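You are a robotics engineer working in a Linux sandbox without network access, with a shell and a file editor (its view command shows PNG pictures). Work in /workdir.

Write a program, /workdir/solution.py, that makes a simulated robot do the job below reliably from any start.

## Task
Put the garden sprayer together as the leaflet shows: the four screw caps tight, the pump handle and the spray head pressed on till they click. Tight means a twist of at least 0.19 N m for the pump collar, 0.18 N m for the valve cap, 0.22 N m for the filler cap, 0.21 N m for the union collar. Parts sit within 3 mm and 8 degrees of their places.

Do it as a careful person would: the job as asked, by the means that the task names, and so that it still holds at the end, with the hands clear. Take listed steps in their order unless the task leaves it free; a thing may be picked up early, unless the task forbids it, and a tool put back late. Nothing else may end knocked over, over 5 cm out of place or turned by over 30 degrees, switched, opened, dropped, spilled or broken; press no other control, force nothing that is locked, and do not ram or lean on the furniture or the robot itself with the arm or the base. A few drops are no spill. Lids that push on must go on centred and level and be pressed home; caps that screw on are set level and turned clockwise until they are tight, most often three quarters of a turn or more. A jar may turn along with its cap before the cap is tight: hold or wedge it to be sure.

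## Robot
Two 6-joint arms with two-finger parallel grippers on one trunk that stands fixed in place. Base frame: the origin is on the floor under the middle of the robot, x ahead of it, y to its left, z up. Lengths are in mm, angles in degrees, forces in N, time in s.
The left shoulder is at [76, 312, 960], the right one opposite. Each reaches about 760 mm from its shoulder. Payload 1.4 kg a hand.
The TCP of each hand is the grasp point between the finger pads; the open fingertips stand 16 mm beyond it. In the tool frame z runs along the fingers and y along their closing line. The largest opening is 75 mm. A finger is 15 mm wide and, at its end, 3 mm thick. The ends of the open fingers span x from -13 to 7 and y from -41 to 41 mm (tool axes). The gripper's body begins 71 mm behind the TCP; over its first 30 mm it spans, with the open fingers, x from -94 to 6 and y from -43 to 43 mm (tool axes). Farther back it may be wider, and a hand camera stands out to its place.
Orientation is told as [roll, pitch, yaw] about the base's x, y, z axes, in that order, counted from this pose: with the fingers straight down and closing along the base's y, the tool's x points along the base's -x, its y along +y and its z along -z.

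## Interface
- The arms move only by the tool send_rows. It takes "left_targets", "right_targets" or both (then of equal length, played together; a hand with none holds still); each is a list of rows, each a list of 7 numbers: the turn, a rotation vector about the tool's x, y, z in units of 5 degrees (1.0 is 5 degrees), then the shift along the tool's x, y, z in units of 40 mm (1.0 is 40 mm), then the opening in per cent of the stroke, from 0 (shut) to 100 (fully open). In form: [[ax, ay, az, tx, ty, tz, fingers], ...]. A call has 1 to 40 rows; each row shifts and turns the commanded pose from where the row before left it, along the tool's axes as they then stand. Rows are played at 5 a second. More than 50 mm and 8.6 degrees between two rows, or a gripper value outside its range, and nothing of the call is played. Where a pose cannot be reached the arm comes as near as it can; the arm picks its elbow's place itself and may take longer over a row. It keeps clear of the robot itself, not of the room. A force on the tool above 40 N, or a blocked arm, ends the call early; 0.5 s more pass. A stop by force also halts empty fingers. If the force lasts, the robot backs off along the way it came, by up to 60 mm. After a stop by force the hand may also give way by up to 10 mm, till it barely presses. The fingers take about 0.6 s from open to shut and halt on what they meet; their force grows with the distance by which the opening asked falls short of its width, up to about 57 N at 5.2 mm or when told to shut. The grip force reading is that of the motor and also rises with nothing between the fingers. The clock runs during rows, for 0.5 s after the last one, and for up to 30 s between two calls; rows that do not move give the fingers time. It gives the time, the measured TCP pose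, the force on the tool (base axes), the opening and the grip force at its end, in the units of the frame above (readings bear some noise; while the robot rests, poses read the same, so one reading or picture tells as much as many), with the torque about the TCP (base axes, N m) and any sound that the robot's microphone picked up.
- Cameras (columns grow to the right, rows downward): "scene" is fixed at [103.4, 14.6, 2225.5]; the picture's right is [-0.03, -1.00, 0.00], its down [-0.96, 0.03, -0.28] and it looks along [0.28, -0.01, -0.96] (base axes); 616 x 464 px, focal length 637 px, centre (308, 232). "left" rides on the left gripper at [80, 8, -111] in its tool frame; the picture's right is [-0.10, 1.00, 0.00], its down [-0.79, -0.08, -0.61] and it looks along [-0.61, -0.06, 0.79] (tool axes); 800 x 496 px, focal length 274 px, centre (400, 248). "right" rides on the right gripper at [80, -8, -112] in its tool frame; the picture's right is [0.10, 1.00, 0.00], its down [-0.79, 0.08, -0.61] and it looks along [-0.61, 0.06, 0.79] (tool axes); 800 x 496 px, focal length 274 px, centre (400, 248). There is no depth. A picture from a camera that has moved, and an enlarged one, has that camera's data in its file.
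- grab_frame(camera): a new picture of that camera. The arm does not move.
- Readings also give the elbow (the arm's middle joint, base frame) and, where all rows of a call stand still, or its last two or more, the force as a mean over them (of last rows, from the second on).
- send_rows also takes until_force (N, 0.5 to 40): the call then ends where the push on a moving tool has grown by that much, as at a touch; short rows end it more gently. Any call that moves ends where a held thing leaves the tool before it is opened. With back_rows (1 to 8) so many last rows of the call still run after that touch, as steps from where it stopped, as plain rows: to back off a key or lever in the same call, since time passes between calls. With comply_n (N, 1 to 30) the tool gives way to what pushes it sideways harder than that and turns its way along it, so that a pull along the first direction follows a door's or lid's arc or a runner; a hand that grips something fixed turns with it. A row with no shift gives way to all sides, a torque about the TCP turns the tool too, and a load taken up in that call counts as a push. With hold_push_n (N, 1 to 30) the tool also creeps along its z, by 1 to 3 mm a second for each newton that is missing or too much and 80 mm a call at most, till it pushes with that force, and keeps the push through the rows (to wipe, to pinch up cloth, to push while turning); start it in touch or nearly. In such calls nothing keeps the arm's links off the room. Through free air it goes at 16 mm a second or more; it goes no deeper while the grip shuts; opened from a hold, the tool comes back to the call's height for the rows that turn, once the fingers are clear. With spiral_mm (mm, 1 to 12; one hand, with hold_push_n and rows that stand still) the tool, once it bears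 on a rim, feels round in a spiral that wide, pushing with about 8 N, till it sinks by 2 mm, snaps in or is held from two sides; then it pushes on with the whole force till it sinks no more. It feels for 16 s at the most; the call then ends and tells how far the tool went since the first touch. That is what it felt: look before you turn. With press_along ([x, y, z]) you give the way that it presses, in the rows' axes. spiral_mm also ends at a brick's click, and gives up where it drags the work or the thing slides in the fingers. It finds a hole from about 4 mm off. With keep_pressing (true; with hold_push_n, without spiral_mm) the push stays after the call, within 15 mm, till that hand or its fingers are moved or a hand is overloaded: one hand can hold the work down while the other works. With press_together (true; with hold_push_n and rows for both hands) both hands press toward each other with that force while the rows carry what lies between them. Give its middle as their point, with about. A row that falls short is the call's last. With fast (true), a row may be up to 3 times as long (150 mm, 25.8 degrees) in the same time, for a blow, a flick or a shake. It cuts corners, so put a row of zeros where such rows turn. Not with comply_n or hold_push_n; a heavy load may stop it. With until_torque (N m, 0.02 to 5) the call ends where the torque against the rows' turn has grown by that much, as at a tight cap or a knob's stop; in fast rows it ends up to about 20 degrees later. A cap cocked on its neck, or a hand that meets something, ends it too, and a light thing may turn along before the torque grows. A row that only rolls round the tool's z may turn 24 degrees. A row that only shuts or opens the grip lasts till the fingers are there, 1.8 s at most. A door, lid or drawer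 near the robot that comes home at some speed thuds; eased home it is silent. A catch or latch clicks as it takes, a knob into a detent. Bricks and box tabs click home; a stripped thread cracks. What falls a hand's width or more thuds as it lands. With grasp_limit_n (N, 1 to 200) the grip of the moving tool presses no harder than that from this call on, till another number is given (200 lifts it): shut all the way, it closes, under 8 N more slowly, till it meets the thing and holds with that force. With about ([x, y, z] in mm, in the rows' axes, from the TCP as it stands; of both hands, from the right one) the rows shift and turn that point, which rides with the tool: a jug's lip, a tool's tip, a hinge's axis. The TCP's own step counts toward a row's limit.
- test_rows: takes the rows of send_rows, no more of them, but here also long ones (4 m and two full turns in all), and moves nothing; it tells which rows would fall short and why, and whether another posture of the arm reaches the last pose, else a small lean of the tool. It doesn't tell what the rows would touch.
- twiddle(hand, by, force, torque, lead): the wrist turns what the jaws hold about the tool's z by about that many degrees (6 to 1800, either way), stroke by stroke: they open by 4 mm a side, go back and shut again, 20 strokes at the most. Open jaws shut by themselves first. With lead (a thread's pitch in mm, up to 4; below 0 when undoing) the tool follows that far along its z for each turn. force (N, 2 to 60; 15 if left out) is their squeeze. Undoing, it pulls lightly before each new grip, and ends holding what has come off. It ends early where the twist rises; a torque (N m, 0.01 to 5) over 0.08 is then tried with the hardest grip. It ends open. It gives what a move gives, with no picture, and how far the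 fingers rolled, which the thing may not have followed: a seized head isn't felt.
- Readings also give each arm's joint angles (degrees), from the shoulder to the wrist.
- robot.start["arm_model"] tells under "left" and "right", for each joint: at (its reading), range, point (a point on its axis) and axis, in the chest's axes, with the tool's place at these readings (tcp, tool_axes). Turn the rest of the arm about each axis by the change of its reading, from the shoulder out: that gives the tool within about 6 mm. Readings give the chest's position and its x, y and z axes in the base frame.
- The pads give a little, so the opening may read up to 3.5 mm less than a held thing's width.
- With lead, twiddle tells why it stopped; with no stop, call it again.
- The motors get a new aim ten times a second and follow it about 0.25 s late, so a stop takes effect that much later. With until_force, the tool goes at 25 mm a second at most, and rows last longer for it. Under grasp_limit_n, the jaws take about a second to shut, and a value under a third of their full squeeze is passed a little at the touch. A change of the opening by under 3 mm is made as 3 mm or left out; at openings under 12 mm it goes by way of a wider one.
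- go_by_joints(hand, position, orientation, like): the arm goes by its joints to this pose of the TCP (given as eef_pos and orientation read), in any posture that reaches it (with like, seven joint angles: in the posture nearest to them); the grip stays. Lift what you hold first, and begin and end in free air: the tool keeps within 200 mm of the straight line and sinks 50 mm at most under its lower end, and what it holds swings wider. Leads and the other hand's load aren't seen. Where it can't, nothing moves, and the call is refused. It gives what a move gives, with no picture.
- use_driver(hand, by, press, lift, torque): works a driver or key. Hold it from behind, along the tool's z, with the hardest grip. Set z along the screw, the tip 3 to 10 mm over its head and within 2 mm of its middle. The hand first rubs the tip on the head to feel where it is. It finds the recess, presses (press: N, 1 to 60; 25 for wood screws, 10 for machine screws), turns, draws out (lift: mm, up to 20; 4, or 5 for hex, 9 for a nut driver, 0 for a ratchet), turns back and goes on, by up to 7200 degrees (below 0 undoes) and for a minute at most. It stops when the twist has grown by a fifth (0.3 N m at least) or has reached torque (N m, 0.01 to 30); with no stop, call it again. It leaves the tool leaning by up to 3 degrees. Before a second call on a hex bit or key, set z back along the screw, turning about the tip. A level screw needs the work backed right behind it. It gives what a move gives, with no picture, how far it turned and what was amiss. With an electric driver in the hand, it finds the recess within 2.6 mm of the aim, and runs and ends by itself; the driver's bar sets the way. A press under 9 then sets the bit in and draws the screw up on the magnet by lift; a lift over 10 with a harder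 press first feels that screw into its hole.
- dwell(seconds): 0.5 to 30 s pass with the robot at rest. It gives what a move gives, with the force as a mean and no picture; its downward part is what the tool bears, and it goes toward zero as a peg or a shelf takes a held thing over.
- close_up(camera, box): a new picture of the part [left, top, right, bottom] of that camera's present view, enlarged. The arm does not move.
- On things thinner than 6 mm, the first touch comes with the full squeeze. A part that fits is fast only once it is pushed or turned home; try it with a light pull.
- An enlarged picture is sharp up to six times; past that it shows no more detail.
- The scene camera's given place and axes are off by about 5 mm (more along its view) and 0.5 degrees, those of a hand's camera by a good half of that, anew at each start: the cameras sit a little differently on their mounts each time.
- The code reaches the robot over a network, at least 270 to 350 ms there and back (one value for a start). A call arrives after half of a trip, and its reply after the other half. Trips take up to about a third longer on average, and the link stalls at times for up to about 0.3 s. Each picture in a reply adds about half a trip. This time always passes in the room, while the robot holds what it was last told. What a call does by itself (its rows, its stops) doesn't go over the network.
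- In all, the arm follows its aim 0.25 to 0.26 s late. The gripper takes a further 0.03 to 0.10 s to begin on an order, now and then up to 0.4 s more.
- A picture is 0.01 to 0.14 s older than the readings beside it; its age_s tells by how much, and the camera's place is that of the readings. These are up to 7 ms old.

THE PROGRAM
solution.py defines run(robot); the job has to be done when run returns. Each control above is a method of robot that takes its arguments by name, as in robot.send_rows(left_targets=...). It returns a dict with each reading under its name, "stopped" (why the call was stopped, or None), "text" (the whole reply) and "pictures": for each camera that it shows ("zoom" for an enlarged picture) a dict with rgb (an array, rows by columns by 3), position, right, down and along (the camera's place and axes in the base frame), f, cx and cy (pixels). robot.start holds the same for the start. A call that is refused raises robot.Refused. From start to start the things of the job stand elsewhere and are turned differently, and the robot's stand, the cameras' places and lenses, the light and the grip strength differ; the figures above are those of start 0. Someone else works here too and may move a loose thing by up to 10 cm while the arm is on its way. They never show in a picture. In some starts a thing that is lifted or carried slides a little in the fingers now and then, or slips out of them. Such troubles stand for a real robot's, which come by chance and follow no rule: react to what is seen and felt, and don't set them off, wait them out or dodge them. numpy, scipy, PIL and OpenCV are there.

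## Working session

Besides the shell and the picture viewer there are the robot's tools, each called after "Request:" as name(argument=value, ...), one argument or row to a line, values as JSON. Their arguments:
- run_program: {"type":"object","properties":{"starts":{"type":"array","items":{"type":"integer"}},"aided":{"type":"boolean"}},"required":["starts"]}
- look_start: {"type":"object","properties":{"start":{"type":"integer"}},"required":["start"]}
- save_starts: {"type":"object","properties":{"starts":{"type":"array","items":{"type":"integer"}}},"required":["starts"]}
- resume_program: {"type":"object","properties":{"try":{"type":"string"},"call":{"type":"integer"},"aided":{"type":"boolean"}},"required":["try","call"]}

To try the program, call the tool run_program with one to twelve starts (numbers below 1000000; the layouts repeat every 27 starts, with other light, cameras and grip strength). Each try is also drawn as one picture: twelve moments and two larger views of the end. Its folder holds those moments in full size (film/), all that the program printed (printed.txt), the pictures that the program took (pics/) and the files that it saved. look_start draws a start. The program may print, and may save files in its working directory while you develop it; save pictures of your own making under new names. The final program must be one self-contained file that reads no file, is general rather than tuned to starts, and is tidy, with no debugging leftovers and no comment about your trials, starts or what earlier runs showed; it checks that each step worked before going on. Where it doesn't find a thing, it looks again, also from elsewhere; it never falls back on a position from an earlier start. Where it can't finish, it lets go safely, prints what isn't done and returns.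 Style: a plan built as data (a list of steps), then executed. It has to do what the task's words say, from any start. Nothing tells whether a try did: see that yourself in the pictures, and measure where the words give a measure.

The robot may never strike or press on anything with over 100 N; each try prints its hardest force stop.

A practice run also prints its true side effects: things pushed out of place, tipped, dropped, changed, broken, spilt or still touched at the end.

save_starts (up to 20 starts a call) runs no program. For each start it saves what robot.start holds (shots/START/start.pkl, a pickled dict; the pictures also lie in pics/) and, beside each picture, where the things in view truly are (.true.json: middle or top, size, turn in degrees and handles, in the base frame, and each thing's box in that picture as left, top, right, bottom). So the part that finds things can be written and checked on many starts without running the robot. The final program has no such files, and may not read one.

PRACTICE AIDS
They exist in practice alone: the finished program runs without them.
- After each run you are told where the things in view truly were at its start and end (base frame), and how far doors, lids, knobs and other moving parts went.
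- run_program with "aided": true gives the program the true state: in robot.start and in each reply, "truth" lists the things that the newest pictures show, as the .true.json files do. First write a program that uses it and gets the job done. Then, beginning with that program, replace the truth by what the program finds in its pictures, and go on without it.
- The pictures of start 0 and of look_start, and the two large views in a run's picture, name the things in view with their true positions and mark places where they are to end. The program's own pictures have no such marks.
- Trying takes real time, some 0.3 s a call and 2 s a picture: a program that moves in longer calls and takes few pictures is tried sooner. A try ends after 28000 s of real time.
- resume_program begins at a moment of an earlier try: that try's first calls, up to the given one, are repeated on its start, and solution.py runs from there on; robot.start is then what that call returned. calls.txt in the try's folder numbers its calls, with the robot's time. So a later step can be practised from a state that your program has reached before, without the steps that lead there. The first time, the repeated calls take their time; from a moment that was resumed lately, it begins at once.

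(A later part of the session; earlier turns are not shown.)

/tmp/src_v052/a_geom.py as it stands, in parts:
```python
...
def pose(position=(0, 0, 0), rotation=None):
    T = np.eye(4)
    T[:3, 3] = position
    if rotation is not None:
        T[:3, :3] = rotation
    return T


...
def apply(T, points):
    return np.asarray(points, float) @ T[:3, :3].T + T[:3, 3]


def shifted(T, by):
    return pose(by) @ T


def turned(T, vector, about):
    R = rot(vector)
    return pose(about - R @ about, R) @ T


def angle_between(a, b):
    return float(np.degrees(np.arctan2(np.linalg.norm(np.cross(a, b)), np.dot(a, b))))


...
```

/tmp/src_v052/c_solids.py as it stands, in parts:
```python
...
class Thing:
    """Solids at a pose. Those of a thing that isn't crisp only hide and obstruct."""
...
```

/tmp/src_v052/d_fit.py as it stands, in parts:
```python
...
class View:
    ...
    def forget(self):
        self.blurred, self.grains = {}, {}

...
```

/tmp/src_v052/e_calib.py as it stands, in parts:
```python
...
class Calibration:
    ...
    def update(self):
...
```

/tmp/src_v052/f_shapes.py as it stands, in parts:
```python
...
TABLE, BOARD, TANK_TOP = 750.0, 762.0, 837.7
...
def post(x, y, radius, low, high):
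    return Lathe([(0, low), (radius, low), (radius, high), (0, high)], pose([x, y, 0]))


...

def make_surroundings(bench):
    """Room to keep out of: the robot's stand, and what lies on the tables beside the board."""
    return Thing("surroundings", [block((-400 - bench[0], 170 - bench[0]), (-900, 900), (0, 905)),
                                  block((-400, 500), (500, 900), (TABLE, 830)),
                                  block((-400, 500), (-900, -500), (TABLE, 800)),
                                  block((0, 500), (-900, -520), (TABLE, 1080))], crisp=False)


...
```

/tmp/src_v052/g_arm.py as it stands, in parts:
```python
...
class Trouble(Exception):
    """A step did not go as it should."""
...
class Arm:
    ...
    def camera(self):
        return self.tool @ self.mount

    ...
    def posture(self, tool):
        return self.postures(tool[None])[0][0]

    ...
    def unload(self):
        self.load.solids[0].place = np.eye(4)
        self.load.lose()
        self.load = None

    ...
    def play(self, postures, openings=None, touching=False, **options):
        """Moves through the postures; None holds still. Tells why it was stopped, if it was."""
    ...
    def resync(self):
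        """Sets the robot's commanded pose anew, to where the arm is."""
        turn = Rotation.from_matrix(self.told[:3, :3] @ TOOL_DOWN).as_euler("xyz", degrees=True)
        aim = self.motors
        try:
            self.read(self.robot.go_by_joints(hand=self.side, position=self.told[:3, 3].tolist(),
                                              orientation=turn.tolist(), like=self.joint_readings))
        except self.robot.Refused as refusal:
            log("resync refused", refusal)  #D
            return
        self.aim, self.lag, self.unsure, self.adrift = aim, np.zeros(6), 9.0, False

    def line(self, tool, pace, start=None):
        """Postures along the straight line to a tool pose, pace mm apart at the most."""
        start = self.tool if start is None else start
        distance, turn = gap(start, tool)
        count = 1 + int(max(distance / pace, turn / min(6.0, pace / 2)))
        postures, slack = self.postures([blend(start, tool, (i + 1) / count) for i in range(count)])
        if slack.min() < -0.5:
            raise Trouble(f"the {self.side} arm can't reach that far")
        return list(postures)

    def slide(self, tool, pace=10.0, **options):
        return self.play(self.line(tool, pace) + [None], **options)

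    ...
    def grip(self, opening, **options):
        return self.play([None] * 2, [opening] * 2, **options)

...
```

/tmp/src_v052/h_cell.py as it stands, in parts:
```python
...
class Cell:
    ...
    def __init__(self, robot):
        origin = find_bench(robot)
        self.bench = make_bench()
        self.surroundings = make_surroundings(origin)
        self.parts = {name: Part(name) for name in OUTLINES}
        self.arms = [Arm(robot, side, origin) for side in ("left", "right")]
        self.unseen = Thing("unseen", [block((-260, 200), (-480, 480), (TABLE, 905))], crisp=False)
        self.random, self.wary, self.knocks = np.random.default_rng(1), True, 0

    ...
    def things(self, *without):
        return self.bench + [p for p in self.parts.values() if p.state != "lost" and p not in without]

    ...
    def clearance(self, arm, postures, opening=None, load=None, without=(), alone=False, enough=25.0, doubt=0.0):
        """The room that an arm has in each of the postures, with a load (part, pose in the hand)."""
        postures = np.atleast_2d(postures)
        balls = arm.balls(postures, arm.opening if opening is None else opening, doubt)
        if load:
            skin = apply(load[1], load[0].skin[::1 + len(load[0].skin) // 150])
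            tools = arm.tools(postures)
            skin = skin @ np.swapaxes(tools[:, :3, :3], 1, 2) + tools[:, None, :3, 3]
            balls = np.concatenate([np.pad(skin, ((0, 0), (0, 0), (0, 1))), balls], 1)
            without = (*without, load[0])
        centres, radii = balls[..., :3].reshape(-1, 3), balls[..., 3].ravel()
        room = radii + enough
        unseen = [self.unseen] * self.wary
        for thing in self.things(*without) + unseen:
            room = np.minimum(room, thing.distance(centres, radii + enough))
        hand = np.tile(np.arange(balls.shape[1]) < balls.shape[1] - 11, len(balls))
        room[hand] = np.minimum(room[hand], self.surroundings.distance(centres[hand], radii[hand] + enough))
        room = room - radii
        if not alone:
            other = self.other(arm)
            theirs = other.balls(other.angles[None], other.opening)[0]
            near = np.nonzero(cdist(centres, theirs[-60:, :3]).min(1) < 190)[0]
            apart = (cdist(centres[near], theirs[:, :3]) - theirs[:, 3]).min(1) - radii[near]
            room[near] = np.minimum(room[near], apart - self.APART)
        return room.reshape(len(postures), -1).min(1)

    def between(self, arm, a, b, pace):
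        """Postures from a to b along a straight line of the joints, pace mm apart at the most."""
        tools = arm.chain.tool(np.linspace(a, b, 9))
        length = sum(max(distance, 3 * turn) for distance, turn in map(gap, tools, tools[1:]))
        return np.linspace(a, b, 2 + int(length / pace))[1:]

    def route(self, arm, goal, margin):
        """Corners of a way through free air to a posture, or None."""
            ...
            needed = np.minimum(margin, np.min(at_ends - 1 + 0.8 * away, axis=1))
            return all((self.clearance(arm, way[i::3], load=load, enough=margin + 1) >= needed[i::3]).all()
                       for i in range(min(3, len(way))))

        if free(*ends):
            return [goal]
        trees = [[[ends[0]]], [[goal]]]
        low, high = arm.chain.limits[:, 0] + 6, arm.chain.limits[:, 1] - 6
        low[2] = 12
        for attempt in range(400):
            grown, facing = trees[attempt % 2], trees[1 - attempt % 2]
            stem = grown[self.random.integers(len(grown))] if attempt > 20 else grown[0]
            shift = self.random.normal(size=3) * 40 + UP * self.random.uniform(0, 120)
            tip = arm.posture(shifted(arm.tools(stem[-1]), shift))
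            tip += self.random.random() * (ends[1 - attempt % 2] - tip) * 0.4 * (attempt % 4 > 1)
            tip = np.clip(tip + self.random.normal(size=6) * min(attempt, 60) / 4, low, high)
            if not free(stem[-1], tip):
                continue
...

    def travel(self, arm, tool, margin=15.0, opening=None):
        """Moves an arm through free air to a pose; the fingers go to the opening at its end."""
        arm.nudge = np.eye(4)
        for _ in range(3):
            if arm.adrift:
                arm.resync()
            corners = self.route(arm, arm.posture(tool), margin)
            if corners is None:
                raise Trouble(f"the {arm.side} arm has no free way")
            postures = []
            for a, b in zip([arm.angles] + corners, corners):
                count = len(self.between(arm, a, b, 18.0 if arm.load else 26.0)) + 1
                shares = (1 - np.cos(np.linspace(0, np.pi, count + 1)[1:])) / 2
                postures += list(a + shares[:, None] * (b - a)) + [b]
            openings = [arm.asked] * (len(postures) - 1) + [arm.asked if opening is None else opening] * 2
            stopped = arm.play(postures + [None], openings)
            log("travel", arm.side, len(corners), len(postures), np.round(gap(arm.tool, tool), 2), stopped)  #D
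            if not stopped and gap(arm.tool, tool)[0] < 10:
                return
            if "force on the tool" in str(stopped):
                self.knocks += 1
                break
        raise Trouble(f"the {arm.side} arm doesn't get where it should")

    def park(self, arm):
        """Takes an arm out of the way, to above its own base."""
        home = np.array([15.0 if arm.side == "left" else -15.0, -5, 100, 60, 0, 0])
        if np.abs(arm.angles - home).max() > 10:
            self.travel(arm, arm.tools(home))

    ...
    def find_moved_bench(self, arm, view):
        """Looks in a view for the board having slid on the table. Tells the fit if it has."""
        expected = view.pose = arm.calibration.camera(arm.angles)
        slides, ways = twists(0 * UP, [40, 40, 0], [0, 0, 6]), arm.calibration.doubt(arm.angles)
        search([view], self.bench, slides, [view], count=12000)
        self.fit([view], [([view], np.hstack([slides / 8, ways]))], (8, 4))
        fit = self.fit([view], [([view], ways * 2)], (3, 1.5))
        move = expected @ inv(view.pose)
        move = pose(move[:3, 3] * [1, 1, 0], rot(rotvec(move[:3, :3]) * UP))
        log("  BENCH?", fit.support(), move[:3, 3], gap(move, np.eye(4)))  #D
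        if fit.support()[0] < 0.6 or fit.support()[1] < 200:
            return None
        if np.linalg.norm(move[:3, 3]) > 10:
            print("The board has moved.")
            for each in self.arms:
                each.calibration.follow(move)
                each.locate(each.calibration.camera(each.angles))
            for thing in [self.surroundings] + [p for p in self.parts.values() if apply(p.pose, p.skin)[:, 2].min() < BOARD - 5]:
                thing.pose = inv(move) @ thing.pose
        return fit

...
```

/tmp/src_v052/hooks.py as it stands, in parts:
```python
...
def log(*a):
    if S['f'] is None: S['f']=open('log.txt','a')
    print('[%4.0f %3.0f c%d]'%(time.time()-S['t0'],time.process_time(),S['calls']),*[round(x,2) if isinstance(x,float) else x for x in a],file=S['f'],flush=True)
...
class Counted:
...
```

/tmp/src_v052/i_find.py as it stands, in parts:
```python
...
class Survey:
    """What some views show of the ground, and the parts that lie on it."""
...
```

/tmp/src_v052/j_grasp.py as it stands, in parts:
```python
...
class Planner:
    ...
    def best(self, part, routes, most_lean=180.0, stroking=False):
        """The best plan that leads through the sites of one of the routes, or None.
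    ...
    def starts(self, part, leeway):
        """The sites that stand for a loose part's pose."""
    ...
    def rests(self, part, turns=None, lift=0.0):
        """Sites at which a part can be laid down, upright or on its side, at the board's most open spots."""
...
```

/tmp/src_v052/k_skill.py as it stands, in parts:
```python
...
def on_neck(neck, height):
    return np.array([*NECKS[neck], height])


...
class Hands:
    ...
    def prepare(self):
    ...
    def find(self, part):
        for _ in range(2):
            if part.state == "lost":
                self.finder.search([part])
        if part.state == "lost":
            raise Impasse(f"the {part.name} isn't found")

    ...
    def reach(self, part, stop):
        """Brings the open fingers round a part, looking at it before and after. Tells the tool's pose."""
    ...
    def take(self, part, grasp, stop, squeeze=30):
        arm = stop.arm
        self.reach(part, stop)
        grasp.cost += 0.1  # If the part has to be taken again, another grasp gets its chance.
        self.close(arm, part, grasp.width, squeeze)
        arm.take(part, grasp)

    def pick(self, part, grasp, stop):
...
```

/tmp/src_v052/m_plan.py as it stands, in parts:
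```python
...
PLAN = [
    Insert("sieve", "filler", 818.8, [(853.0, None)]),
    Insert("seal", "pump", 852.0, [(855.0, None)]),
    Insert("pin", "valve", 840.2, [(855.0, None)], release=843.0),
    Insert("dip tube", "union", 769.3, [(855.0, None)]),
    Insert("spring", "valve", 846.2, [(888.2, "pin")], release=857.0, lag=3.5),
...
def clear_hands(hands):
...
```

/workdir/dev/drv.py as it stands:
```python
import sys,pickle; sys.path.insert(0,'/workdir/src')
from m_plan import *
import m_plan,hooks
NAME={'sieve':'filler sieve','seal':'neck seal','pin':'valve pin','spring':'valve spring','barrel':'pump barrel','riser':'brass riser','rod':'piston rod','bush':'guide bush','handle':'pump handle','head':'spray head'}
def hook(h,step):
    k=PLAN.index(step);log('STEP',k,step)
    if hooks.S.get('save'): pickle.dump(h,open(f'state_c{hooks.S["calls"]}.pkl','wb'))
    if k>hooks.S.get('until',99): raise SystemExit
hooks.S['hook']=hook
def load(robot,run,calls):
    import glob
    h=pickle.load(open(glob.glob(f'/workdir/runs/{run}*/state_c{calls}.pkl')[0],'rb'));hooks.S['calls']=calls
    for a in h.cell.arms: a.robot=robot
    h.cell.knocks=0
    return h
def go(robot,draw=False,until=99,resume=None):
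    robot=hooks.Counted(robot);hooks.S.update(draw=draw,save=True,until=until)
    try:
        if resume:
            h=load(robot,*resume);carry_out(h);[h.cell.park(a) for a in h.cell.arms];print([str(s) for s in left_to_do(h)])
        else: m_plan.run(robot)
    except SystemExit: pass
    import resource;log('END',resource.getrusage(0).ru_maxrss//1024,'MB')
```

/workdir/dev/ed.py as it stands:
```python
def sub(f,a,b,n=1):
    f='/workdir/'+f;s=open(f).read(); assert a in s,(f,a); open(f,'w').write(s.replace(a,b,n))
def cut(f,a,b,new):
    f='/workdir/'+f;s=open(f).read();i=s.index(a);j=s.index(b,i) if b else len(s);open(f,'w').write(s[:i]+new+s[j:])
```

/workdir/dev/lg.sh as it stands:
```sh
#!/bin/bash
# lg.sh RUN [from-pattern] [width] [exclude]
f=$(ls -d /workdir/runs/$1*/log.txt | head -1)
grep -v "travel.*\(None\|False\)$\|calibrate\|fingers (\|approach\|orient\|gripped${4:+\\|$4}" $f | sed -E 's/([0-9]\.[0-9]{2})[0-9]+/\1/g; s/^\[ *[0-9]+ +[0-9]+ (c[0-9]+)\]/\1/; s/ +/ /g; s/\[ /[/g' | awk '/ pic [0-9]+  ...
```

```bash
cd /workdir/dev; cat > /tmp/e1.py <<'E'
from ed import *
sub('src/f_shapes.py','''def make_surroundings(bench):
    """Room to keep out of: the robot's stand, and what lies on the tables beside the board."""
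''','''def make_mast(bench):
    """The post between the arms that bears the scene camera."""
    return Thing("mast", [post(-bench[0], -bench[1], 70, 0, 2200)], crisp=False)


def make_surroundings(bench):
    """Room for the hands to keep out of: the robot's stand, and what lies on the tables beside the board."""
''')
sub('src/h_cell.py','''        self.surroundings = make_surroundings(origin)
''','''        self.mast, self.surroundings = make_mast(origin), make_surroundings(origin)
''')
sub('src/h_cell.py','''        unseen = [self.unseen] * self.wary
        for thing in self.things(*without) + unseen:
''','''        for thing in self.things(*without) + [self.mast] + [self.unseen] * self.wary:
''')
sub('src/h_cell.py','''        low[2] = 12
''','''        low[0], high[0], low[2] = -90, 90, 12
''')
sub('src/h_cell.py','''            for thing in [self.surroundings] + [p for p in self.parts.values() if apply(p.pose, p.skin)[:, 2].min() < BOARD - 5]:
''','''            beside = [part for part in self.parts.values() if apply(part.pose, part.skin)[:, 2].min() < BOARD - 5]
            for thing in [self.mast, self.surroundings] + beside:
''')
cut('src/h_cell.py','    def travel(self','    def park(self','''    def travel(self, arm, tool, margin=15.0, opening=None):
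        """Moves an arm through free air to a pose. The fingers narrow to the opening first, or widen to it last."""
        arm.nudge = np.eye(4)
        if opening is not None and opening < arm.opening - 3:
            arm.grip(opening)
        for _ in range(3):
            arm.resync()
            corners = self.route(arm, arm.posture(tool), margin)
            if corners is None:
                raise Trouble(f"the {arm.side} arm has no free way")
            postures = []
            for a, b in zip([arm.angles] + corners, corners):
                count = len(self.between(arm, a, b, 18.0 if arm.load else 26.0)) + 1
                shares = (1 - np.cos(np.linspace(0, np.pi, count + 1)[1:])) / 2
                postures += list(a + shares[:, None] * (b - a)) + [b]
            openings = [arm.asked] * (len(postures) - 1) + [arm.asked if opening is None else opening] * 2
            stopped = arm.play(postures + [None], openings)
            log("travel", arm.side, len(corners), len(postures), np.round(gap(arm.tool, tool), 2), stopped)  #D
            if not stopped and gap(arm.tool, tool)[0] < 10:
                return
            if stopped or gap(arm.tool, tool)[0] > 16:
                arm.retrace(postures)
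            if "force on the tool" in str(stopped):
                self.knocks += 1
                break
        raise Trouble(f"the {arm.side} arm doesn't get where it should")

''')
sub('src/g_arm.py','''        """Sets the robot's commanded pose anew, to where the arm is."""
''','''        """If the robot's commanded pose isn't known for sure, sets it anew to where the arm is."""
        if not self.adrift:
            return
''')
sub('src/g_arm.py','''    def line(self, tool, pace, start=None):''','''    def retrace(self, postures):
        """Goes back a little along the postures that it has come by."""
        passed = postures[:np.argmin(np.abs(np.array(postures) - self.angles).max(1))]
        self.resync()
        self.play(passed[::-2][:5] + [None])

    def line(self, tool, pace, start=None):''')
sub('src/k_skill.py','''        self.reach(part, stop)
        grasp.cost += 0.1  # If the part has to be taken again, another grasp gets its chance.
''','''        grasp.cost += 0.1  # If the part has to be taken again, another grasp gets its chance.
        self.reach(part, stop)
''')
E
PYTHONPATH=. python /tmp/e1.py; grep -n resync ../src/*.py; for s in 8 11 14 18 20 25; do echo == $s; ./lg.sh 052_start$s | grep -E 'GIVEUP|NOTFOUND|be grasped' | cut -c1-170 | awk '!s[$2$3$4$5$6]++' | head -6; done
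```

```text
../src/g_arm.py:212:    def resync(self):
../src/g_arm.py:222:            log("resync refused", refusal)  #D
../src/g_arm.py:229:        self.resync()
../src/h_cell.py:158:            arm.resync()
== 8
c502 NOTFOUND rod [73.76 83.55 966.98] 2.89 truth (array([129., 82., 826.]), 34)
c758 NOTFOUND rod [-22.78 1.01 904.35] 36.55 truth (array([129., 82., 826.]), 34)
c1044 NOTFOUND rod [-220.31 -239.5 762.88] 89.08 truth (array([129., 83., 826.]), 34)
c1172 GIVEUP fit the rod #377
== 11
c809 TROUBLE fit the pump collar : the pump collar can't be grasped
c924 GIVEUP fit the pump collar #283
== 14
c397 NOTFOUND spring [42.4 76.68 903.72] 0.31 truth (array([94., 103., 768.]), 90)
c533 GIVEUP fit the spring #166
c1651 NOTFOUND union collar [-3.88 -78.19 941.6 ] 1.03 truth (array([2., -77., 906.]), 22)
c1789 GIVEUP fit the union collar #540
== 18
c570 TROUBLE fit the riser : the riser can't be grasped
c803 NOTFOUND riser [-81.08 39.12 765.48] 89.98 truth (array([95., -29., 771.]), 96)
c940 NOTFOUND riser [-81.24 39.96 765.64] 86.11 truth (array([95., -29., 771.]), 96)
c973 GIVEUP fit the riser #308
== 20
c144 TROUBLE fit the seal : the seal can't be grasped
c209 GIVEUP fit the seal #76
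c664 TROUBLE fit the head : the head can't be grasped
c795 NOTFOUND head [101.08 -40.14 776.86] 55.25 truth (array([111., -46., 803.]), 90)
c922 GIVEUP fit the head #307
== 25
c760 NOTFOUND filler cap [-62.85 77.21 1000.98] 0.4 truth (array([273., 2022., 22.]), 90)
c895 GIVEUP fit the filler cap #301
c1052 TROUBLE fit the head : the head can't be grasped
c1130 GIVEUP fit the head #382
```

```bash
cd /workdir; for r in runs/03[4-9]_* runs/04[89]_* runs/050_*; do [ -f $r/log.txt ] && awk -v r=$(basename $r) '/slipped out/{n=$0; sub(/.*: the /,"",n); sub(/ has slipped.*/,"",n); w=1; next} w&&/inspect/{sub(/.*inspect /,""); ins=$0; w=2; next} w==2&&/finding/&&index($0,"finding " n){f=$0; sub(/.*finding /,"",f)} w&&/STEP|left \(|right \(/&&f{print r, "|", ins, "|", substr(f,1,50); w=0; f=""}' $r/log.txt; done | cut -c1-130 | head -50
```

```text
034_start154 | valve cap [ 51.   159.   772.28] | valve cap [ 54.79 148.14 775.13] 0.62 [52.55  0.34
038_start176 | sieve [-123.      0.    775.74] | sieve [-99.95   2.56 786.68] 30.73 [109.63   0.45 
038_start182 | spring [-198.    249.    767.87] | spring [-199.89  248.57  788.47] 0.86 [-0.   -0.35
038_start184 | seal [-117.   -123.    772.61] | seal [-113.28 -119.34  799.67] 2.24 [-1.74 -0.43  
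038_start187 | seal [-144.     69.    772.61] | seal [-143.24   69.06  783.97] 1.16 [-1.51 -0.2   
038_start187 | seal [-144.     69.    772.61] | seal [-142.99   70.75  783.7 ] 1.06 [-1.16 -0.17  
038_start187 | seal [-144.     69.    772.61] | seal [-141.13   71.29  800.44] 0.83 [-1.52 -0.41  
048_start195 | spring [  57.09 -250.52  776.87] | spring [ -53.06 -197.23  772.59] 130.93 [13.81  0.
048_start198 | bush [-84.   171.   772.39] | bush [-58.5  166.88 770.99] 0.24 [70.17  0.47  0.8
049_start202 | dip tube [  33. -108.  800.] | dip tube [  59.88 -190.57  807.44] 1.64 [-7.47 -0.
049_start214 | bush [  0.    0.  882.1] | bush [ -2.77   0.66 870.14] 7.4 [-0.   -0.19  0.01
```

```bash
cd /workdir; dev/lg.sh 052_start20 | grep -E '^c(9[0-9]|1[0-9][0-9]|20[0-9]) ' | grep -E 'seal|DROP|STEP' | cut -c1-170 | head -24;  dev/lg.sh 052_start14 | grep -E 'filler cap' | grep -E 'DROP|FOUND|TROUBLE|left \(|right \(' | cut -c1-170 | head -20; dev/lg.sh 052_start11 | grep -E 'FOUND pump' | head -2; dev/lg.sh 052_start25 | grep -E 'FOUND head' | head -2
```

```text
c110 STEP 1 fit the seal
c110 seal left (1.0, 20.3, 50, 15.5, 8, 5.5) 0.97 28 [-5.31 47.76 72.61 32.75 10.94 -58.73]
c114 look seal (0.77, 172) [-0.37 -0.22 1.29] 1.05 nudge (2.88, 0.14) #37
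c116 look seal (0.66, 174) [0.07 -0.19 0.19] 1.18 nudge (2.92, 0.45) #38
c120 DROP seal [133.35 121.98 924.73]
c122 TROUBLE fit the seal : the seal has slipped out of the fingers
c125 STEP 1 fit the seal #40
c126 inspect seal [129. 120. 795.61]
c144 finding seal [66.5 125.47 767.74] 178.35 [34.29 0.38 0.75 38. ] False #46
c144 FOUND seal [66.5 125.47 768. ] 0.0 truth (array([67., 125., 768.]), 180)
c144 TROUBLE fit the seal : the seal can't be grasped
c146 STEP 1 fit the seal #48
c147 inspect seal [66. 126. 772.61]
c153 finding seal [66.22 125.78 767.72] 178.67 [16.28 0.23 0.78 30.53] True #50
c153 FOUND seal [66.22 125.78 768. ] 0.0 truth (array([67., 125., 768.]), 180)
c153 TROUBLE fit the seal : the seal can't be grasped
c155 STEP 1 fit the seal #52
c156 inspect seal [66. 126. 772.61]
c162 finding seal [66.79 125.57 767.57] 1.3 [27.56 0.41 0.72 23.28] True #54
c162 FOUND seal [66.79 125.57 768. ] 0.0 truth (array([67., 125., 768.]), 180)
c162 TROUBLE fit the seal : the seal can't be grasped
c164 STEP 1 fit the seal #56
c165 inspect seal [66. 126. 772.61]
c171 finding seal [67. 125.52 767.51] 1.09 [16.17 0.3 0.8 30.37] True #58
c898 filler cap right (1.0, 21.95, 50, 15.7, 8, 16.0) 0.58 28 [6.42 34.01 112. -11.35 8.53 -7.61]
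c902 TROUBLE fit the filler cap : the filler cap isn't where it was
c923 FOUND filler cap [-140.45 -137.59 774.05] 0.0 truth (array([-139., -137., 774.]), 0)
c923 filler cap right (1.0, 21.95, 42, 15.7, 8, 16.5) 0.51 28 [13.05 21.31 128.08 -7.39 -1.59 1.4 ]
c932 DROP filler cap [-72.35 -20.82 944.97]
c934 TROUBLE fit the filler cap : the filler cap has slipped out of the fingers
c956 FOUND filler cap [-126.54 -22.1 774.05] 0.0 truth (array([-125., -22., 774.]), 180)
c956 filler cap left (1.0, 21.95, 50, 15.7, 8, 16.0) 0.52 28 [-48.49 45.05 88.97 -3.04 3.78 -2.63]
c1075 TROUBLE fit the filler cap : the filler cap doesn't go in
c1094 FOUND filler cap [-41.49 203.52 774.05] 0.0 truth (array([-41., 204., 774.]), 180)
c1094 filler cap left (1.0, 21.95, 35, 15.7, 8, 15.5) 0.51 28 [-21.72 39.29 89.61 17.02 0.98 -0.66]
c1190 TROUBLE fit the filler cap : the filler cap doesn't go in
c1207 FOUND filler cap [-43.57 203.57 774.05] 0.0 truth (array([-43., 204., 774.]), 180)
c1207 filler cap left (1.0, 21.95, 42, 18.7, 8, 13.5) 0.56 28 [-24.63 36.81 97.51 6.02 11.81 -12.69]
c1302 TROUBLE fit the filler cap : the filler cap doesn't go in
c1320 FOUND filler cap [-43.2 205.79 774.05] 180.0 truth (array([-42., 206., 774.]), 180)
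c1320 filler cap left (-1.0, 21.95, 50, 15.7, 8, 16.0) 0.64 28 [-13.76 38.29 100.3 -0.9 -28.32 27.21]
c1343 FOUND filler cap [-45.27 204.68 783.93] 90.0 truth (array([-45., 204., 784.]), 90)
c1343 filler cap left (1.0, 21.95, 60, 11.7, 8, 19.0) 0.89 28 [-7.21 48.21 78.9 40.49 -28.74 -97. ]
c1424 TROUBLE fit the filler cap : the filler cap doesn't go in
c809 FOUND pump collar [103.87 21.51 821.51] 146.24 truth (array([104., 22., 822.]), 147)
c819 FOUND pump collar [104.55 21.51 821.92] 147.23 truth (array([104., 22., 822.]), 147)
c1052 FOUND head [94.02 -53.5 780.17] 46.98 truth (array([95., -54., 780.]), 47)
c1061 FOUND head [94.38 -53.61 779.81] 47.15 truth (array([95., -54., 780.]), 47)
```

```bash
cd /workdir; dev/lg.sh 052_start14 | grep -E '^c(9[3-9][0-9]|10[0-9][0-9]) ' | grep -vE 'sweep|approach' | cut -c1-190 | sed -n '1,34p'; cat dev/pic.py
```

```text
c932 DROP filler cap [-72.35 -20.82 944.97]
c934 TROUBLE fit the filler cap : the filler cap has slipped out of the fingers
c937 STEP 7 fit the filler cap #279
c938 inspect filler cap [-75. -21. 797.52]
c944 finding filler cap [-110.1 -10.7 784.55] 88.98 [-5.5 -0.32 0.41 78.89] True #281
c956 finding filler cap [-126.54 -22.1 774.6 ] 2.29 [54.48 0.4 0.77 80.77] True #285
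c956 finding spring [88.7 108.86 766.65] 92.23 [2.08 0.08 0.49 0. ] False
c956 finding spring [88.7 108.86 766.65] 92.23 [2.08 0.08 0.49 0. ] False
c956 FOUND filler cap [-126.54 -22.1 774.05] 0.0 truth (array([-125., -22., 774.]), 180)
c956 filler cap left (1.0, 21.95, 50, 15.7, 8, 16.0) 0.52 28 [-48.49 45.05 88.97 -3.04 3.78 -2.63]
c960 look filler cap (0.77, 124) [1.14 -1.48 0.05] 1.29 nudge (3.29, 0.56) #287
c963 look filler cap (0.75, 135) [-0.83 1.11 -0.08] 1.19 nudge (3.74, 0.64) #288
c965 at grasp [-0.34 0.4 -0.41 -0.06 0.09 0. ]
c973 sight (0.68, 178) (0.98, 178) off [1.34 -0.03 874.17] guide [0.33 0.09] lean [0.29 0.65] F [-3. 1.8 0.3] hand [11.78 0.36 17.89] #291
c976 sight (0.62, 181) (0.90, 86) off [-0.03 1.14 865.63] guide [0.43 0.08] lean [-1.05 -0.67] F [0.6 -0.2 1. ] hand [11.8 0.55 17.52] #292
c982 unsteady (3.20, 0.45)
c984 sight (0.72, 177) (0.98, 71) off [1.13 -0.59 863.08] guide [0.8 -0.36] lean [1.17 1.58] F [0. -0.4 4.8] hand [11.89 1.33 18.31] #293
c988 sight (0.70, 174) (0.97, 67) off [-0.02 0.5 865.05] guide [0.74 -0.25] lean [-0.94 -1.14] F [-0.9 -0.6 0.9] hand [12.34 1.48 17.18] #294
c991 sight (0.73, 170) (0.98, 73) off [1.39 0.2 864.58] guide [0.71 -0.39] lean [2.16 1.35] F [-0.4 -0.3 1.3] hand [12.45 1.95 17.81] #295
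c994 sight (0.76, 165) None off [3.99 -1.7 862.58] guide None lean [-0.38 1.1 ] F [-3.6 2.1 3. ] hand [12.29 1.94 17.9 ] #296
c994 blocked at 861.8
c997 sight (0.73, 164) None off [5.68 -3.78 862.57] guide None lean [-0.41 0.93] F [-0.1 0.4 1.7] hand [12.48 2.05 17.58] #297
c997 blocked at 861.8
c1000 sight (0.73, 161) None off [4.11 -4.2 862.44] guide None lean [0.27 1.13] F [2.1 -1.6 2.6] hand [12.45 1.96 17.78] #298
c1000 blocked at 861.8
c1006 sight (0.73, 167) (0.98, 74) off [0.69 0.74 864.64] guide [-0.45 -0.37] lean [0.14 -0.51] F [-0.7 0.5 1.2] hand [12.54 2.14 17.56] #299
c1010 sight (0.71, 173) (1.0, 72) off [-1.3 -0.71 864.59] guide [-0.44 -0.38] lean [0.01 0.06] F [0.5 -0.3 0.7] hand [12.54 2.1 17.58] #300
c1016 sight (0.72, 167) (0.97, 75) off [-0.53 0.87 865.15] guide [-0.47 -0.35] lean [-0.13 -0.24] F [-0.5 0.2 2.1] hand [12.59 2.18 17.41] #301
c1019 sight (0.70, 170) (0.97, 76) off [-0.15 -0.13 865.21] guide [-0.47 -0.37] lean [-0.21 0.33] F [-1.8 -0.2 1.3] hand [12.51 2.1 17.63] #302
c1022 sight (0.80, 167) None off [3.08 -3.14 862.59] guide None lean [-0.03 1.21] F [-2.7 1. 4.2] hand [12.49 1.99 17.58] #303
c1022 blocked at 861.8
c1025 unsteady (2.47, 0.21)
c1027 sight (0.77, 151) None off [4.73 -3.99 862.55] guide None lean [0.58 1.58] F [1. -0.7 0.6] hand [12.79 2.16 17.25] #304
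c1027 blocked at 861.8
import sys,cv2,glob,numpy as np
d=glob.glob('/workdir/runs/%s*/dbg'%sys.argv[1])[0];ims=[cv2.imread('%s/%03d.jpg'%(d,int(n))) for n in sys.argv[2:]]
ims=[cv2.resize(i,None,fx=.7,fy=.7,interpolation=cv2.INTER_AREA) for i in ims];tiles=[]
for i in ims: tiles+=[i[:,k:k+560] for k in range(0,i.shape[1],560)]
tiles+=[0*tiles[0]]*(len(tiles)%2)
cv2.imwrite('/tmp/a.jpg',np.vstack([np.hstack(tiles[i:i+2]) for i in range(0,len(tiles),2)]),[1,88])
```

```bash
cd /workdir; python - <<'E'
import cv2,numpy as np,glob
d='runs/052_start14/dbg/'
def L(n): 
    im=cv2.imread(d+'%03d.jpg'%n);return im
a,b,c=L(287),L(288),L(292)
t=[a[:,:800],b[:,:800],c[:,:800],c[:,800:]]
t=[cv2.resize((255*(x/255.)**.75).astype('u1'),(600,372),interpolation=cv2.INTER_AREA) for x in t]
cv2.imwrite('/tmp/a.jpg',np.vstack([np.hstack(t[:2]),np.hstack(t[2:])]),[1,90])
E
```

```text
(no output)
```

View /tmp/a.jpg

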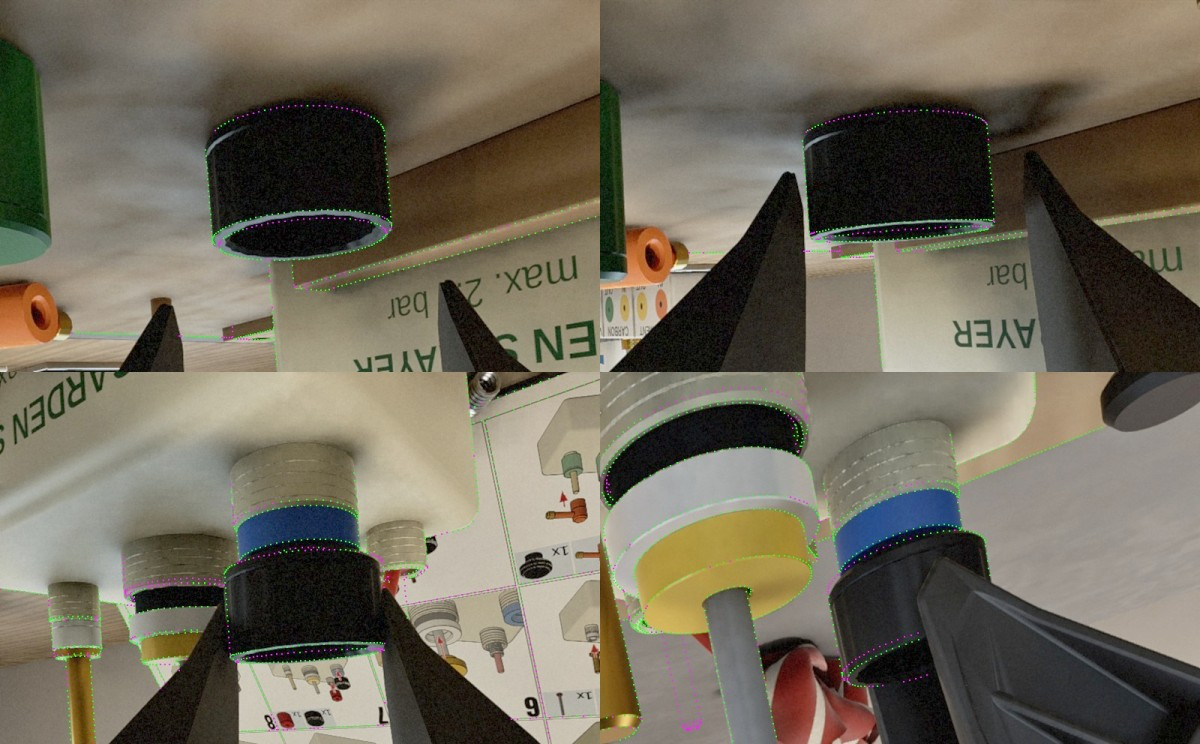

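```bash
cd /workdir; sed -n '1,299p' src/d_fit.py | sed -n '95,299p'
```

```text
            lift = 0.08 if other is thing else 0.3
            keep = keep[~other.hides(view.eye, points[keep] + lift * normals[keep])]
        self.view, self.thing = view, thing
        self.points, self.kinds = points[keep], kinds[keep]
        self.pixels, self.depth = pixels[keep], depth[keep]
        self.coiled = thing.shows_coils(view)
        self.lengthwise = np.abs(along[keep] @ thing.pose[:3, 2]) > 0.9
        self.along = unit(view.project(self.points + 0.1 * along[keep])[0] - self.pixels)
        across = self.along[:, ::-1] * [1, -1]
        outward = view.project(self.points + 0.1 * normals[keep])[0] - self.pixels
        self.across = across * np.where(np.sum(across * outward, 1) < 0, -1, 1)[:, None]

    def __len__(self):
        return len(self.points)

    def dazzled(self):
        """Which samples lie where the picture is too bright to show the edge of a pale thing."""
        return self.thing.pale & (sample(self.view.rgb, self.pixels).mean(1) > 226)

    def slopes(self):
        """Pixels that each sample moves across its edge per unit of a twist (shift, turn).

        The outline of coils is too vague to tell their distance by its size.
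        """
        flat = (self.pixels - self.view.middle) / self.view.f
        local = np.column_stack([self.across, -np.sum(self.across * flat, 1)])
        pull = (local * (self.view.f / self.depth)[:, None]) @ self.view.pose[:3, :3].T
        if self.coiled:
            sight = unit(self.points.mean(0) - self.view.eye)
            pull -= np.outer(pull @ sight, sight)
        return np.hstack([pull, np.cross(self.points, pull)])

    def end_of_coils(self, offsets, width):
        """How much more the picture is striped across the thing's axis inside each offset than outside it."""
        scale, step = self.view.f / self.depth.mean(), offsets[1] - offsets[0]
        band = int(np.ceil(width * scale / step))
        offsets = offsets[0] + step * np.arange(-band, len(offsets) + band) - 0.4 * scale
        axis = self.view.project(self.points + self.thing.pose[:3, 2])[0] - self.pixels
        pixels = (self.pixels[:, None, None] + offsets[:, None, None] * self.across[:, None, None]
                  + np.linspace(-3, 3, 13)[:, None] * axis[:, None, None])
        changes = np.diff(np.log(sample(self.view.smooth(0.8), pixels).mean(-1) + 40))
        stripes = np.minimum(*(np.maximum(sign * changes - 0.02, 0).sum(2) for sign in (1, -1)))
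        ramp = np.linspace(1, band, band) / (band * (band + 1) / 2)
        return sliding_window_view(stripes / (stripes + 0.25), 2 * band + 1, axis=1) @ [*ramp, 0, *-ramp[::-1]]

    def peaks(self, reach, count=5):
        """Offsets in pixels and strengths (0 to 1) of the picture's edges across each sample."""
        step = max(1.0, reach / 30)
        offsets = np.arange(-np.ceil(reach / step) - 5, np.ceil(reach / step) + 6) * step
        image = self.view.smooth(0.7 * step)
        line = self.pixels[:, None] + offsets[:, None] * self.across[:, None]
        ahead, behind = (sample(image, line + side * 2 * step * self.along[:, None]) for side in (1, -1))
        colours = (ahead + behind + sample(image, line)) / 3
        change = np.linalg.norm(colours[:, 4:-2] - colours[:, 2:-4], axis=2)
        aslant = np.linalg.norm(ahead - behind, axis=2)[:, 3:-3]
        grey = colours.mean(2)
        dip = np.minimum(grey[:, 6:], grey[:, :-6]) - grey[:, 3:-3]
        valley = (grey[:, 6:] + grey[:, :-6]) / 2 - grey[:, 3:-3]
        printed = (self.kinds == PRINTED)[:, None]
        response = np.where(printed, valley, change)
        contrast = np.where(printed, 2 * dip, change - 0.6 * aslant) / (grey[:, 3:-3] + 25)
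        if self.coiled:
            ends, sides = self.kinds == OUTLINE, self.lengthwise
            contrast[ends] *= np.clip(3 * self.end_of_coils(offsets[3:-3], 6.0)[ends], 0.05, 1)
            response[sides] = contrast[sides] = self.end_of_coils(offsets[3:-3], 1.6)[sides]
        left, mid, right = response[:, :-2], response[:, 1:-1], response[:, 2:]
        strength = np.maximum(contrast[:, 1:-1] - 0.02, 0)
        strength = strength / (strength + 0.15) * ((mid >= left) & (mid > right))
        strength = strength * self.view.shows(line[:, 4:-4], 2)
        where = offsets[4:-4] + step * 0.5 * (left - right) / np.minimum(left - 2 * mid + right, -1e-6)
        best = np.argsort(-strength, axis=1)[:, :count]
        return np.take_along_axis(where, best, 1), np.take_along_axis(strength, best, 1), step


def twists(centre, shift, turn, axes=None):
    """The ways a body may be off, one standard deviation each: mm along and degrees about axes."""
    axes = np.eye(3) if axes is None else axes[:3, :3]
    shifts = (axes * shift).T
    turns = (axes * np.radians(turn)).T
    ways = np.vstack([np.hstack([shifts, 0 * shifts]), np.hstack([np.cross(centre, turns), turns])])
    return ways[np.abs(ways).sum(1) > 0].T


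def twisted(T, twist):
    """A pose moved by a twist, which is small where the pose stands."""
    shift = twist[:3] + np.cross(twist[3:], T[:3, 3])
    return pose(T[:3, 3] + shift, rot(twist[3:]) @ T[:3, :3])


class Fit:
    """Moves views and things till the things' edges lie on those in the pictures.

    Each freedom is a list of views and things that move together, and their twists. The fit
    looks for edges within each of the reaches (mm) in turn.
    """

    def __init__(self, views, things, freedoms, reaches=(3.0, 1.2), others=(), step=7.0):
        self.views, self.things, self.step = views, things, step
        self.hiding = list(things) + list(others)
        self.ways, start = {}, 0
        count = sum(ways.shape[1] for _, ways in freedoms)
        for members, ways in freedoms:
            for member in members:
                self.ways.setdefault(member, np.zeros((6, count)))[:, start:start + ways.shape[1]] = ways
            start += ways.shape[1]
        self.moved, self.spread = np.zeros(count), np.eye(count)
        self.groups = []
        for turn, reach in enumerate(reaches):
            self.settle(reach, search=turn == 0)

    def settle(self, reach, search):
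        still = np.zeros((6, len(self.moved)))
        groups = [Edges(v, t, self.hiding, self.step) for v in self.views for t in self.things if t.crisp]
        self.groups = [g for g in groups if len(g)]
        if not self.groups:
            return
        columns = []
        for g in self.groups:
            scale = g.view.f / g.depth
            span = max(reach * np.median(scale), 3.0)
            where, strength, step = g.peaks(span)
            slopes = g.slopes() @ (self.ways.get(g.thing, still) - self.ways.get(g.view, still))
            trust = np.where(g.kinds == CREASE, 0.5, 1.0) / np.sqrt(1 + len(g) / 40)
            columns.append((where, strength, slopes, np.full(len(g), span),
                            np.hypot(0.6 * step, (0.25 if g.coiled else 0.15) * scale), trust))
        where, strength, slopes, span, noise, trust = (np.concatenate(c) for c in zip(*columns))

        def merit(moves, width):
            miss = (where[None] - (moves @ slopes.T)[..., None]) / width[:, None]
            found = (strength * np.exp(-0.5 * miss ** 2)).max(2)
            return found @ trust - 0.15 * np.sum((moves + self.moved) ** 2, 1)

        def climb(move, widths):
            for width in widths:
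                miss = where - (slopes @ move)[:, None]
                pull = strength ** 2 * np.exp(-0.5 * (miss / width[:, None]) ** 2)
                total = pull.sum(1)
                weight = trust * total / (total + 0.04) / width ** 2
                normal = (slopes.T * weight) @ slopes + np.eye(len(move))
                offset = (pull * miss).sum(1) / (total + 1e-12)
                move = move + np.linalg.solve(normal, slopes.T @ (weight * offset) - move - self.moved)
            return move, normal

        starts = np.zeros((1, len(self.moved)))
        if search:
            guesses = np.random.default_rng(0).normal(size=(240, len(self.moved))) * 1.2
            scores = np.concatenate([merit(g, np.maximum(span / 5, noise)) for g in np.split(guesses, 8)])
            starts = np.vstack([starts, guesses[np.argsort(-scores)[:5]]])
        widths = [np.maximum(span * share, noise) for share in (.35, .3, .25, .2, .15, .1, .07, .05, 0, 0)]
        climbs = [climb(start, widths) for start in starts]
        move, normal = climbs[int(np.argmax(merit(np.array([c[0] for c in climbs]), 1.5 * noise)))]
        self.moved += move
        self.spread = np.linalg.inv(normal)
        for member, ways in self.ways.items():
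            member.pose = twisted(member.pose, ways @ move)
        miss = (where - (slopes @ move)[:, None]) / noise[:, None]
        hits = ((strength > 0.2) & (np.abs(miss) < 2.2)).any(1)
        for g, met in zip(self.groups, np.split(hits, np.cumsum([len(g) for g in self.groups])[:-1])):
            g.hits, g.telling = met, met | ~g.dazzled()

    def support(self, thing=None, view=None):
        """The share of outline samples that met an edge, and how many were in view."""
        hits = [g.hits[g.telling & (g.kinds != CREASE)] for g in self.groups
                if thing in (None, g.thing) and view in (None, g.view)]
        hits = np.concatenate(hits) if hits else np.zeros(0)
        return (float(hits.mean()) if len(hits) else 0.0), len(hits)

    def shows(self, part):
        """Whether each view that should show a fair piece of a part bears it out."""
        shares = [self.support(part, view) for view in self.views]
        return self.support(part)[1] >= 20 and all(share >= part.crispness or count < 25 for share, count in shares)

    def doubt(self, member, centre):
        """Covariance of the shift of a point of a member, and of its turn."""
        ways = self.ways[member]
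        ways = np.vstack([ways[:3] + np.cross(ways[3:].T, centre).T, ways[3:]])
        return ways @ self.spread @ ways.T

    def knowledge(self, member):
        """The inverse covariance, from the pictures alone, of a member that is free in all ways."""
        ways = self.ways[member]
        used = np.abs(ways).sum(0) > 0
        ways = np.vstack([ways[:3] + np.cross(ways[3:].T, member.pose[:3, 3]).T, ways[3:]])[:, used]
        back = np.linalg.inv(ways)
        return back.T @ (np.linalg.inv(self.spread[np.ix_(used, used)]) - np.eye(6)) @ back


def likeness(view, edges, moves, blur):
    """How well the edges lie on the picture's after each of an array of rigid moves."""
    points, across = (np.concatenate([getattr(e, name) for e in edges]) for name in ("points", "across"))
    doubled = np.column_stack([across[:, 0] ** 2 - across[:, 1] ** 2, 2 * across[:, 0] * across[:, 1]])
    scores = []
    for batch in np.array_split(moves, 1 + len(moves) * len(points) // 200000):
        pixels = view.project(points @ np.swapaxes(batch[:, :3, :3], 1, 2) + batch[:, None, :3, 3])[0]
        found = np.sum(sample(view.grain(blur), pixels) * doubled, 2)
        scores.append(np.mean(found * view.shows(pixels), 1))
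    return np.concatenate(scores)


def moves_of(twists_, centre):
    """Rigid moves for an array of twists that are small at the centre."""
    moves = np.tile(np.eye(4), (len(twists_), 1, 1))
    moves[:, :3, :3] = rot(twists_[:, 3:])
    moves[:, :3, 3] = centre + twists_[:, :3] + np.cross(twists_[:, 3:], centre) - moves[:, :3, :3] @ centre
    return moves
```

```bash
cd /workdir; cat > dev/flip.py <<'E'
"""Practice only: lets the filler cap fall again and again, and saves what is seen of it."""
from drv import *
import i_find, h_cell, os
def go_flip(robot,name='filler cap',times=8):
    robot=hooks.Counted(robot);hooks.S.update(draw=False,save=False,until=99)
    rnd=np.random.default_rng(int(os.getcwd().split('start')[-1]))
    hooks.S['truth']={x['name']:x for x in robot.start['truth']}
    h=Hands(robot)
    for step in PLAN:
        if isinstance(step,Insert):
            p=h.cell.parts[step.part];p.home,p.clear_height=pose(on_neck(step.neck,step.seat)),step.above
    cell=h.cell;part=cell.parts[name];n=[0]
    def save(kind,views,things,extra=None):
        for v in views: v.forget()
        n[0]+=1;pickle.dump((kind,views,things,part,part.pose,hooks.S['truth'][NAME.get(name,name)],extra),open('flip%02d.pkl'%n[0],'wb'))
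    observe=cell.observe
    def observing(shots,sought):
        fit=observe(shots,sought)
        if sought and sought[0][0] is part: save('close',fit.views,cell.things(part))
        return fit
    cell.observe=observing
    last={};either=i_find.Survey.either_way
    def either_way(self,p,place,views,rough):
        f=either(self,p,place,views,rough)
        if p is part and f.evidence>last.get('e',-9): last.update(e=f.evidence,views=views,things=list(self.things))
        return f
    i_find.Survey.either_way=either_way
    h.prepare()
    for i in range(times):
        try:
            h.find(part)
            t=hooks.S['truth'][NAME.get(name,name)]
            log('FOUND',part.centre,angle_between(part.axis,UP),'truth',t['tilt'],t)
            if last: save('far',last['views'],last['things']);last.clear()
            plan=h.planner.best(part,[(s,) for s in h.planner.starts(part,0.5)])
            if not plan: log('NOGRASP');break
            h.pick(part,*plan);arm=plan[1].arm
            spot=h.planner.rests(part)
            spot=[s for s in spot if s.place[1,3]*(1 if arm.side=='left' else -1)>0][0].place[:3,3]
            for k in range(200):
                tool=turned(arm.tool,rnd.normal(size=3)*[.9,.9,.3],part.centre)
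                tool=shifted(tool,[*spot[:2],BOARD+rnd.uniform(45,90)]-part.centre)
                q,slack=arm.postures(tool[None])
                if slack[0]>8 and cell.clearance(arm,q,load=(part,arm.in_hand))[0]>14 and (k>150 or (tool@arm.in_hand)[2,2]<0.4): break
            cell.travel(arm,tool)
            arm.unload();arm.grasp=None;arm.grip(75);arm.slide(shifted(arm.tool,40*UP))
        except Trouble as e:
            log('TROUBLE',e);clear_hands(h)
            if isinstance(e,Impasse): break
    log('END')
E
cat > solution.py <<'E'
import sys; sys.path.insert(0,'/workdir/dev')
from flip import go_flip
def run(robot): go_flip(robot)
E
rm -rf runs/*/pics; df -h /workdir | tail -1
```

```text
/dev/vda        252G   12G   70G  15% /
```

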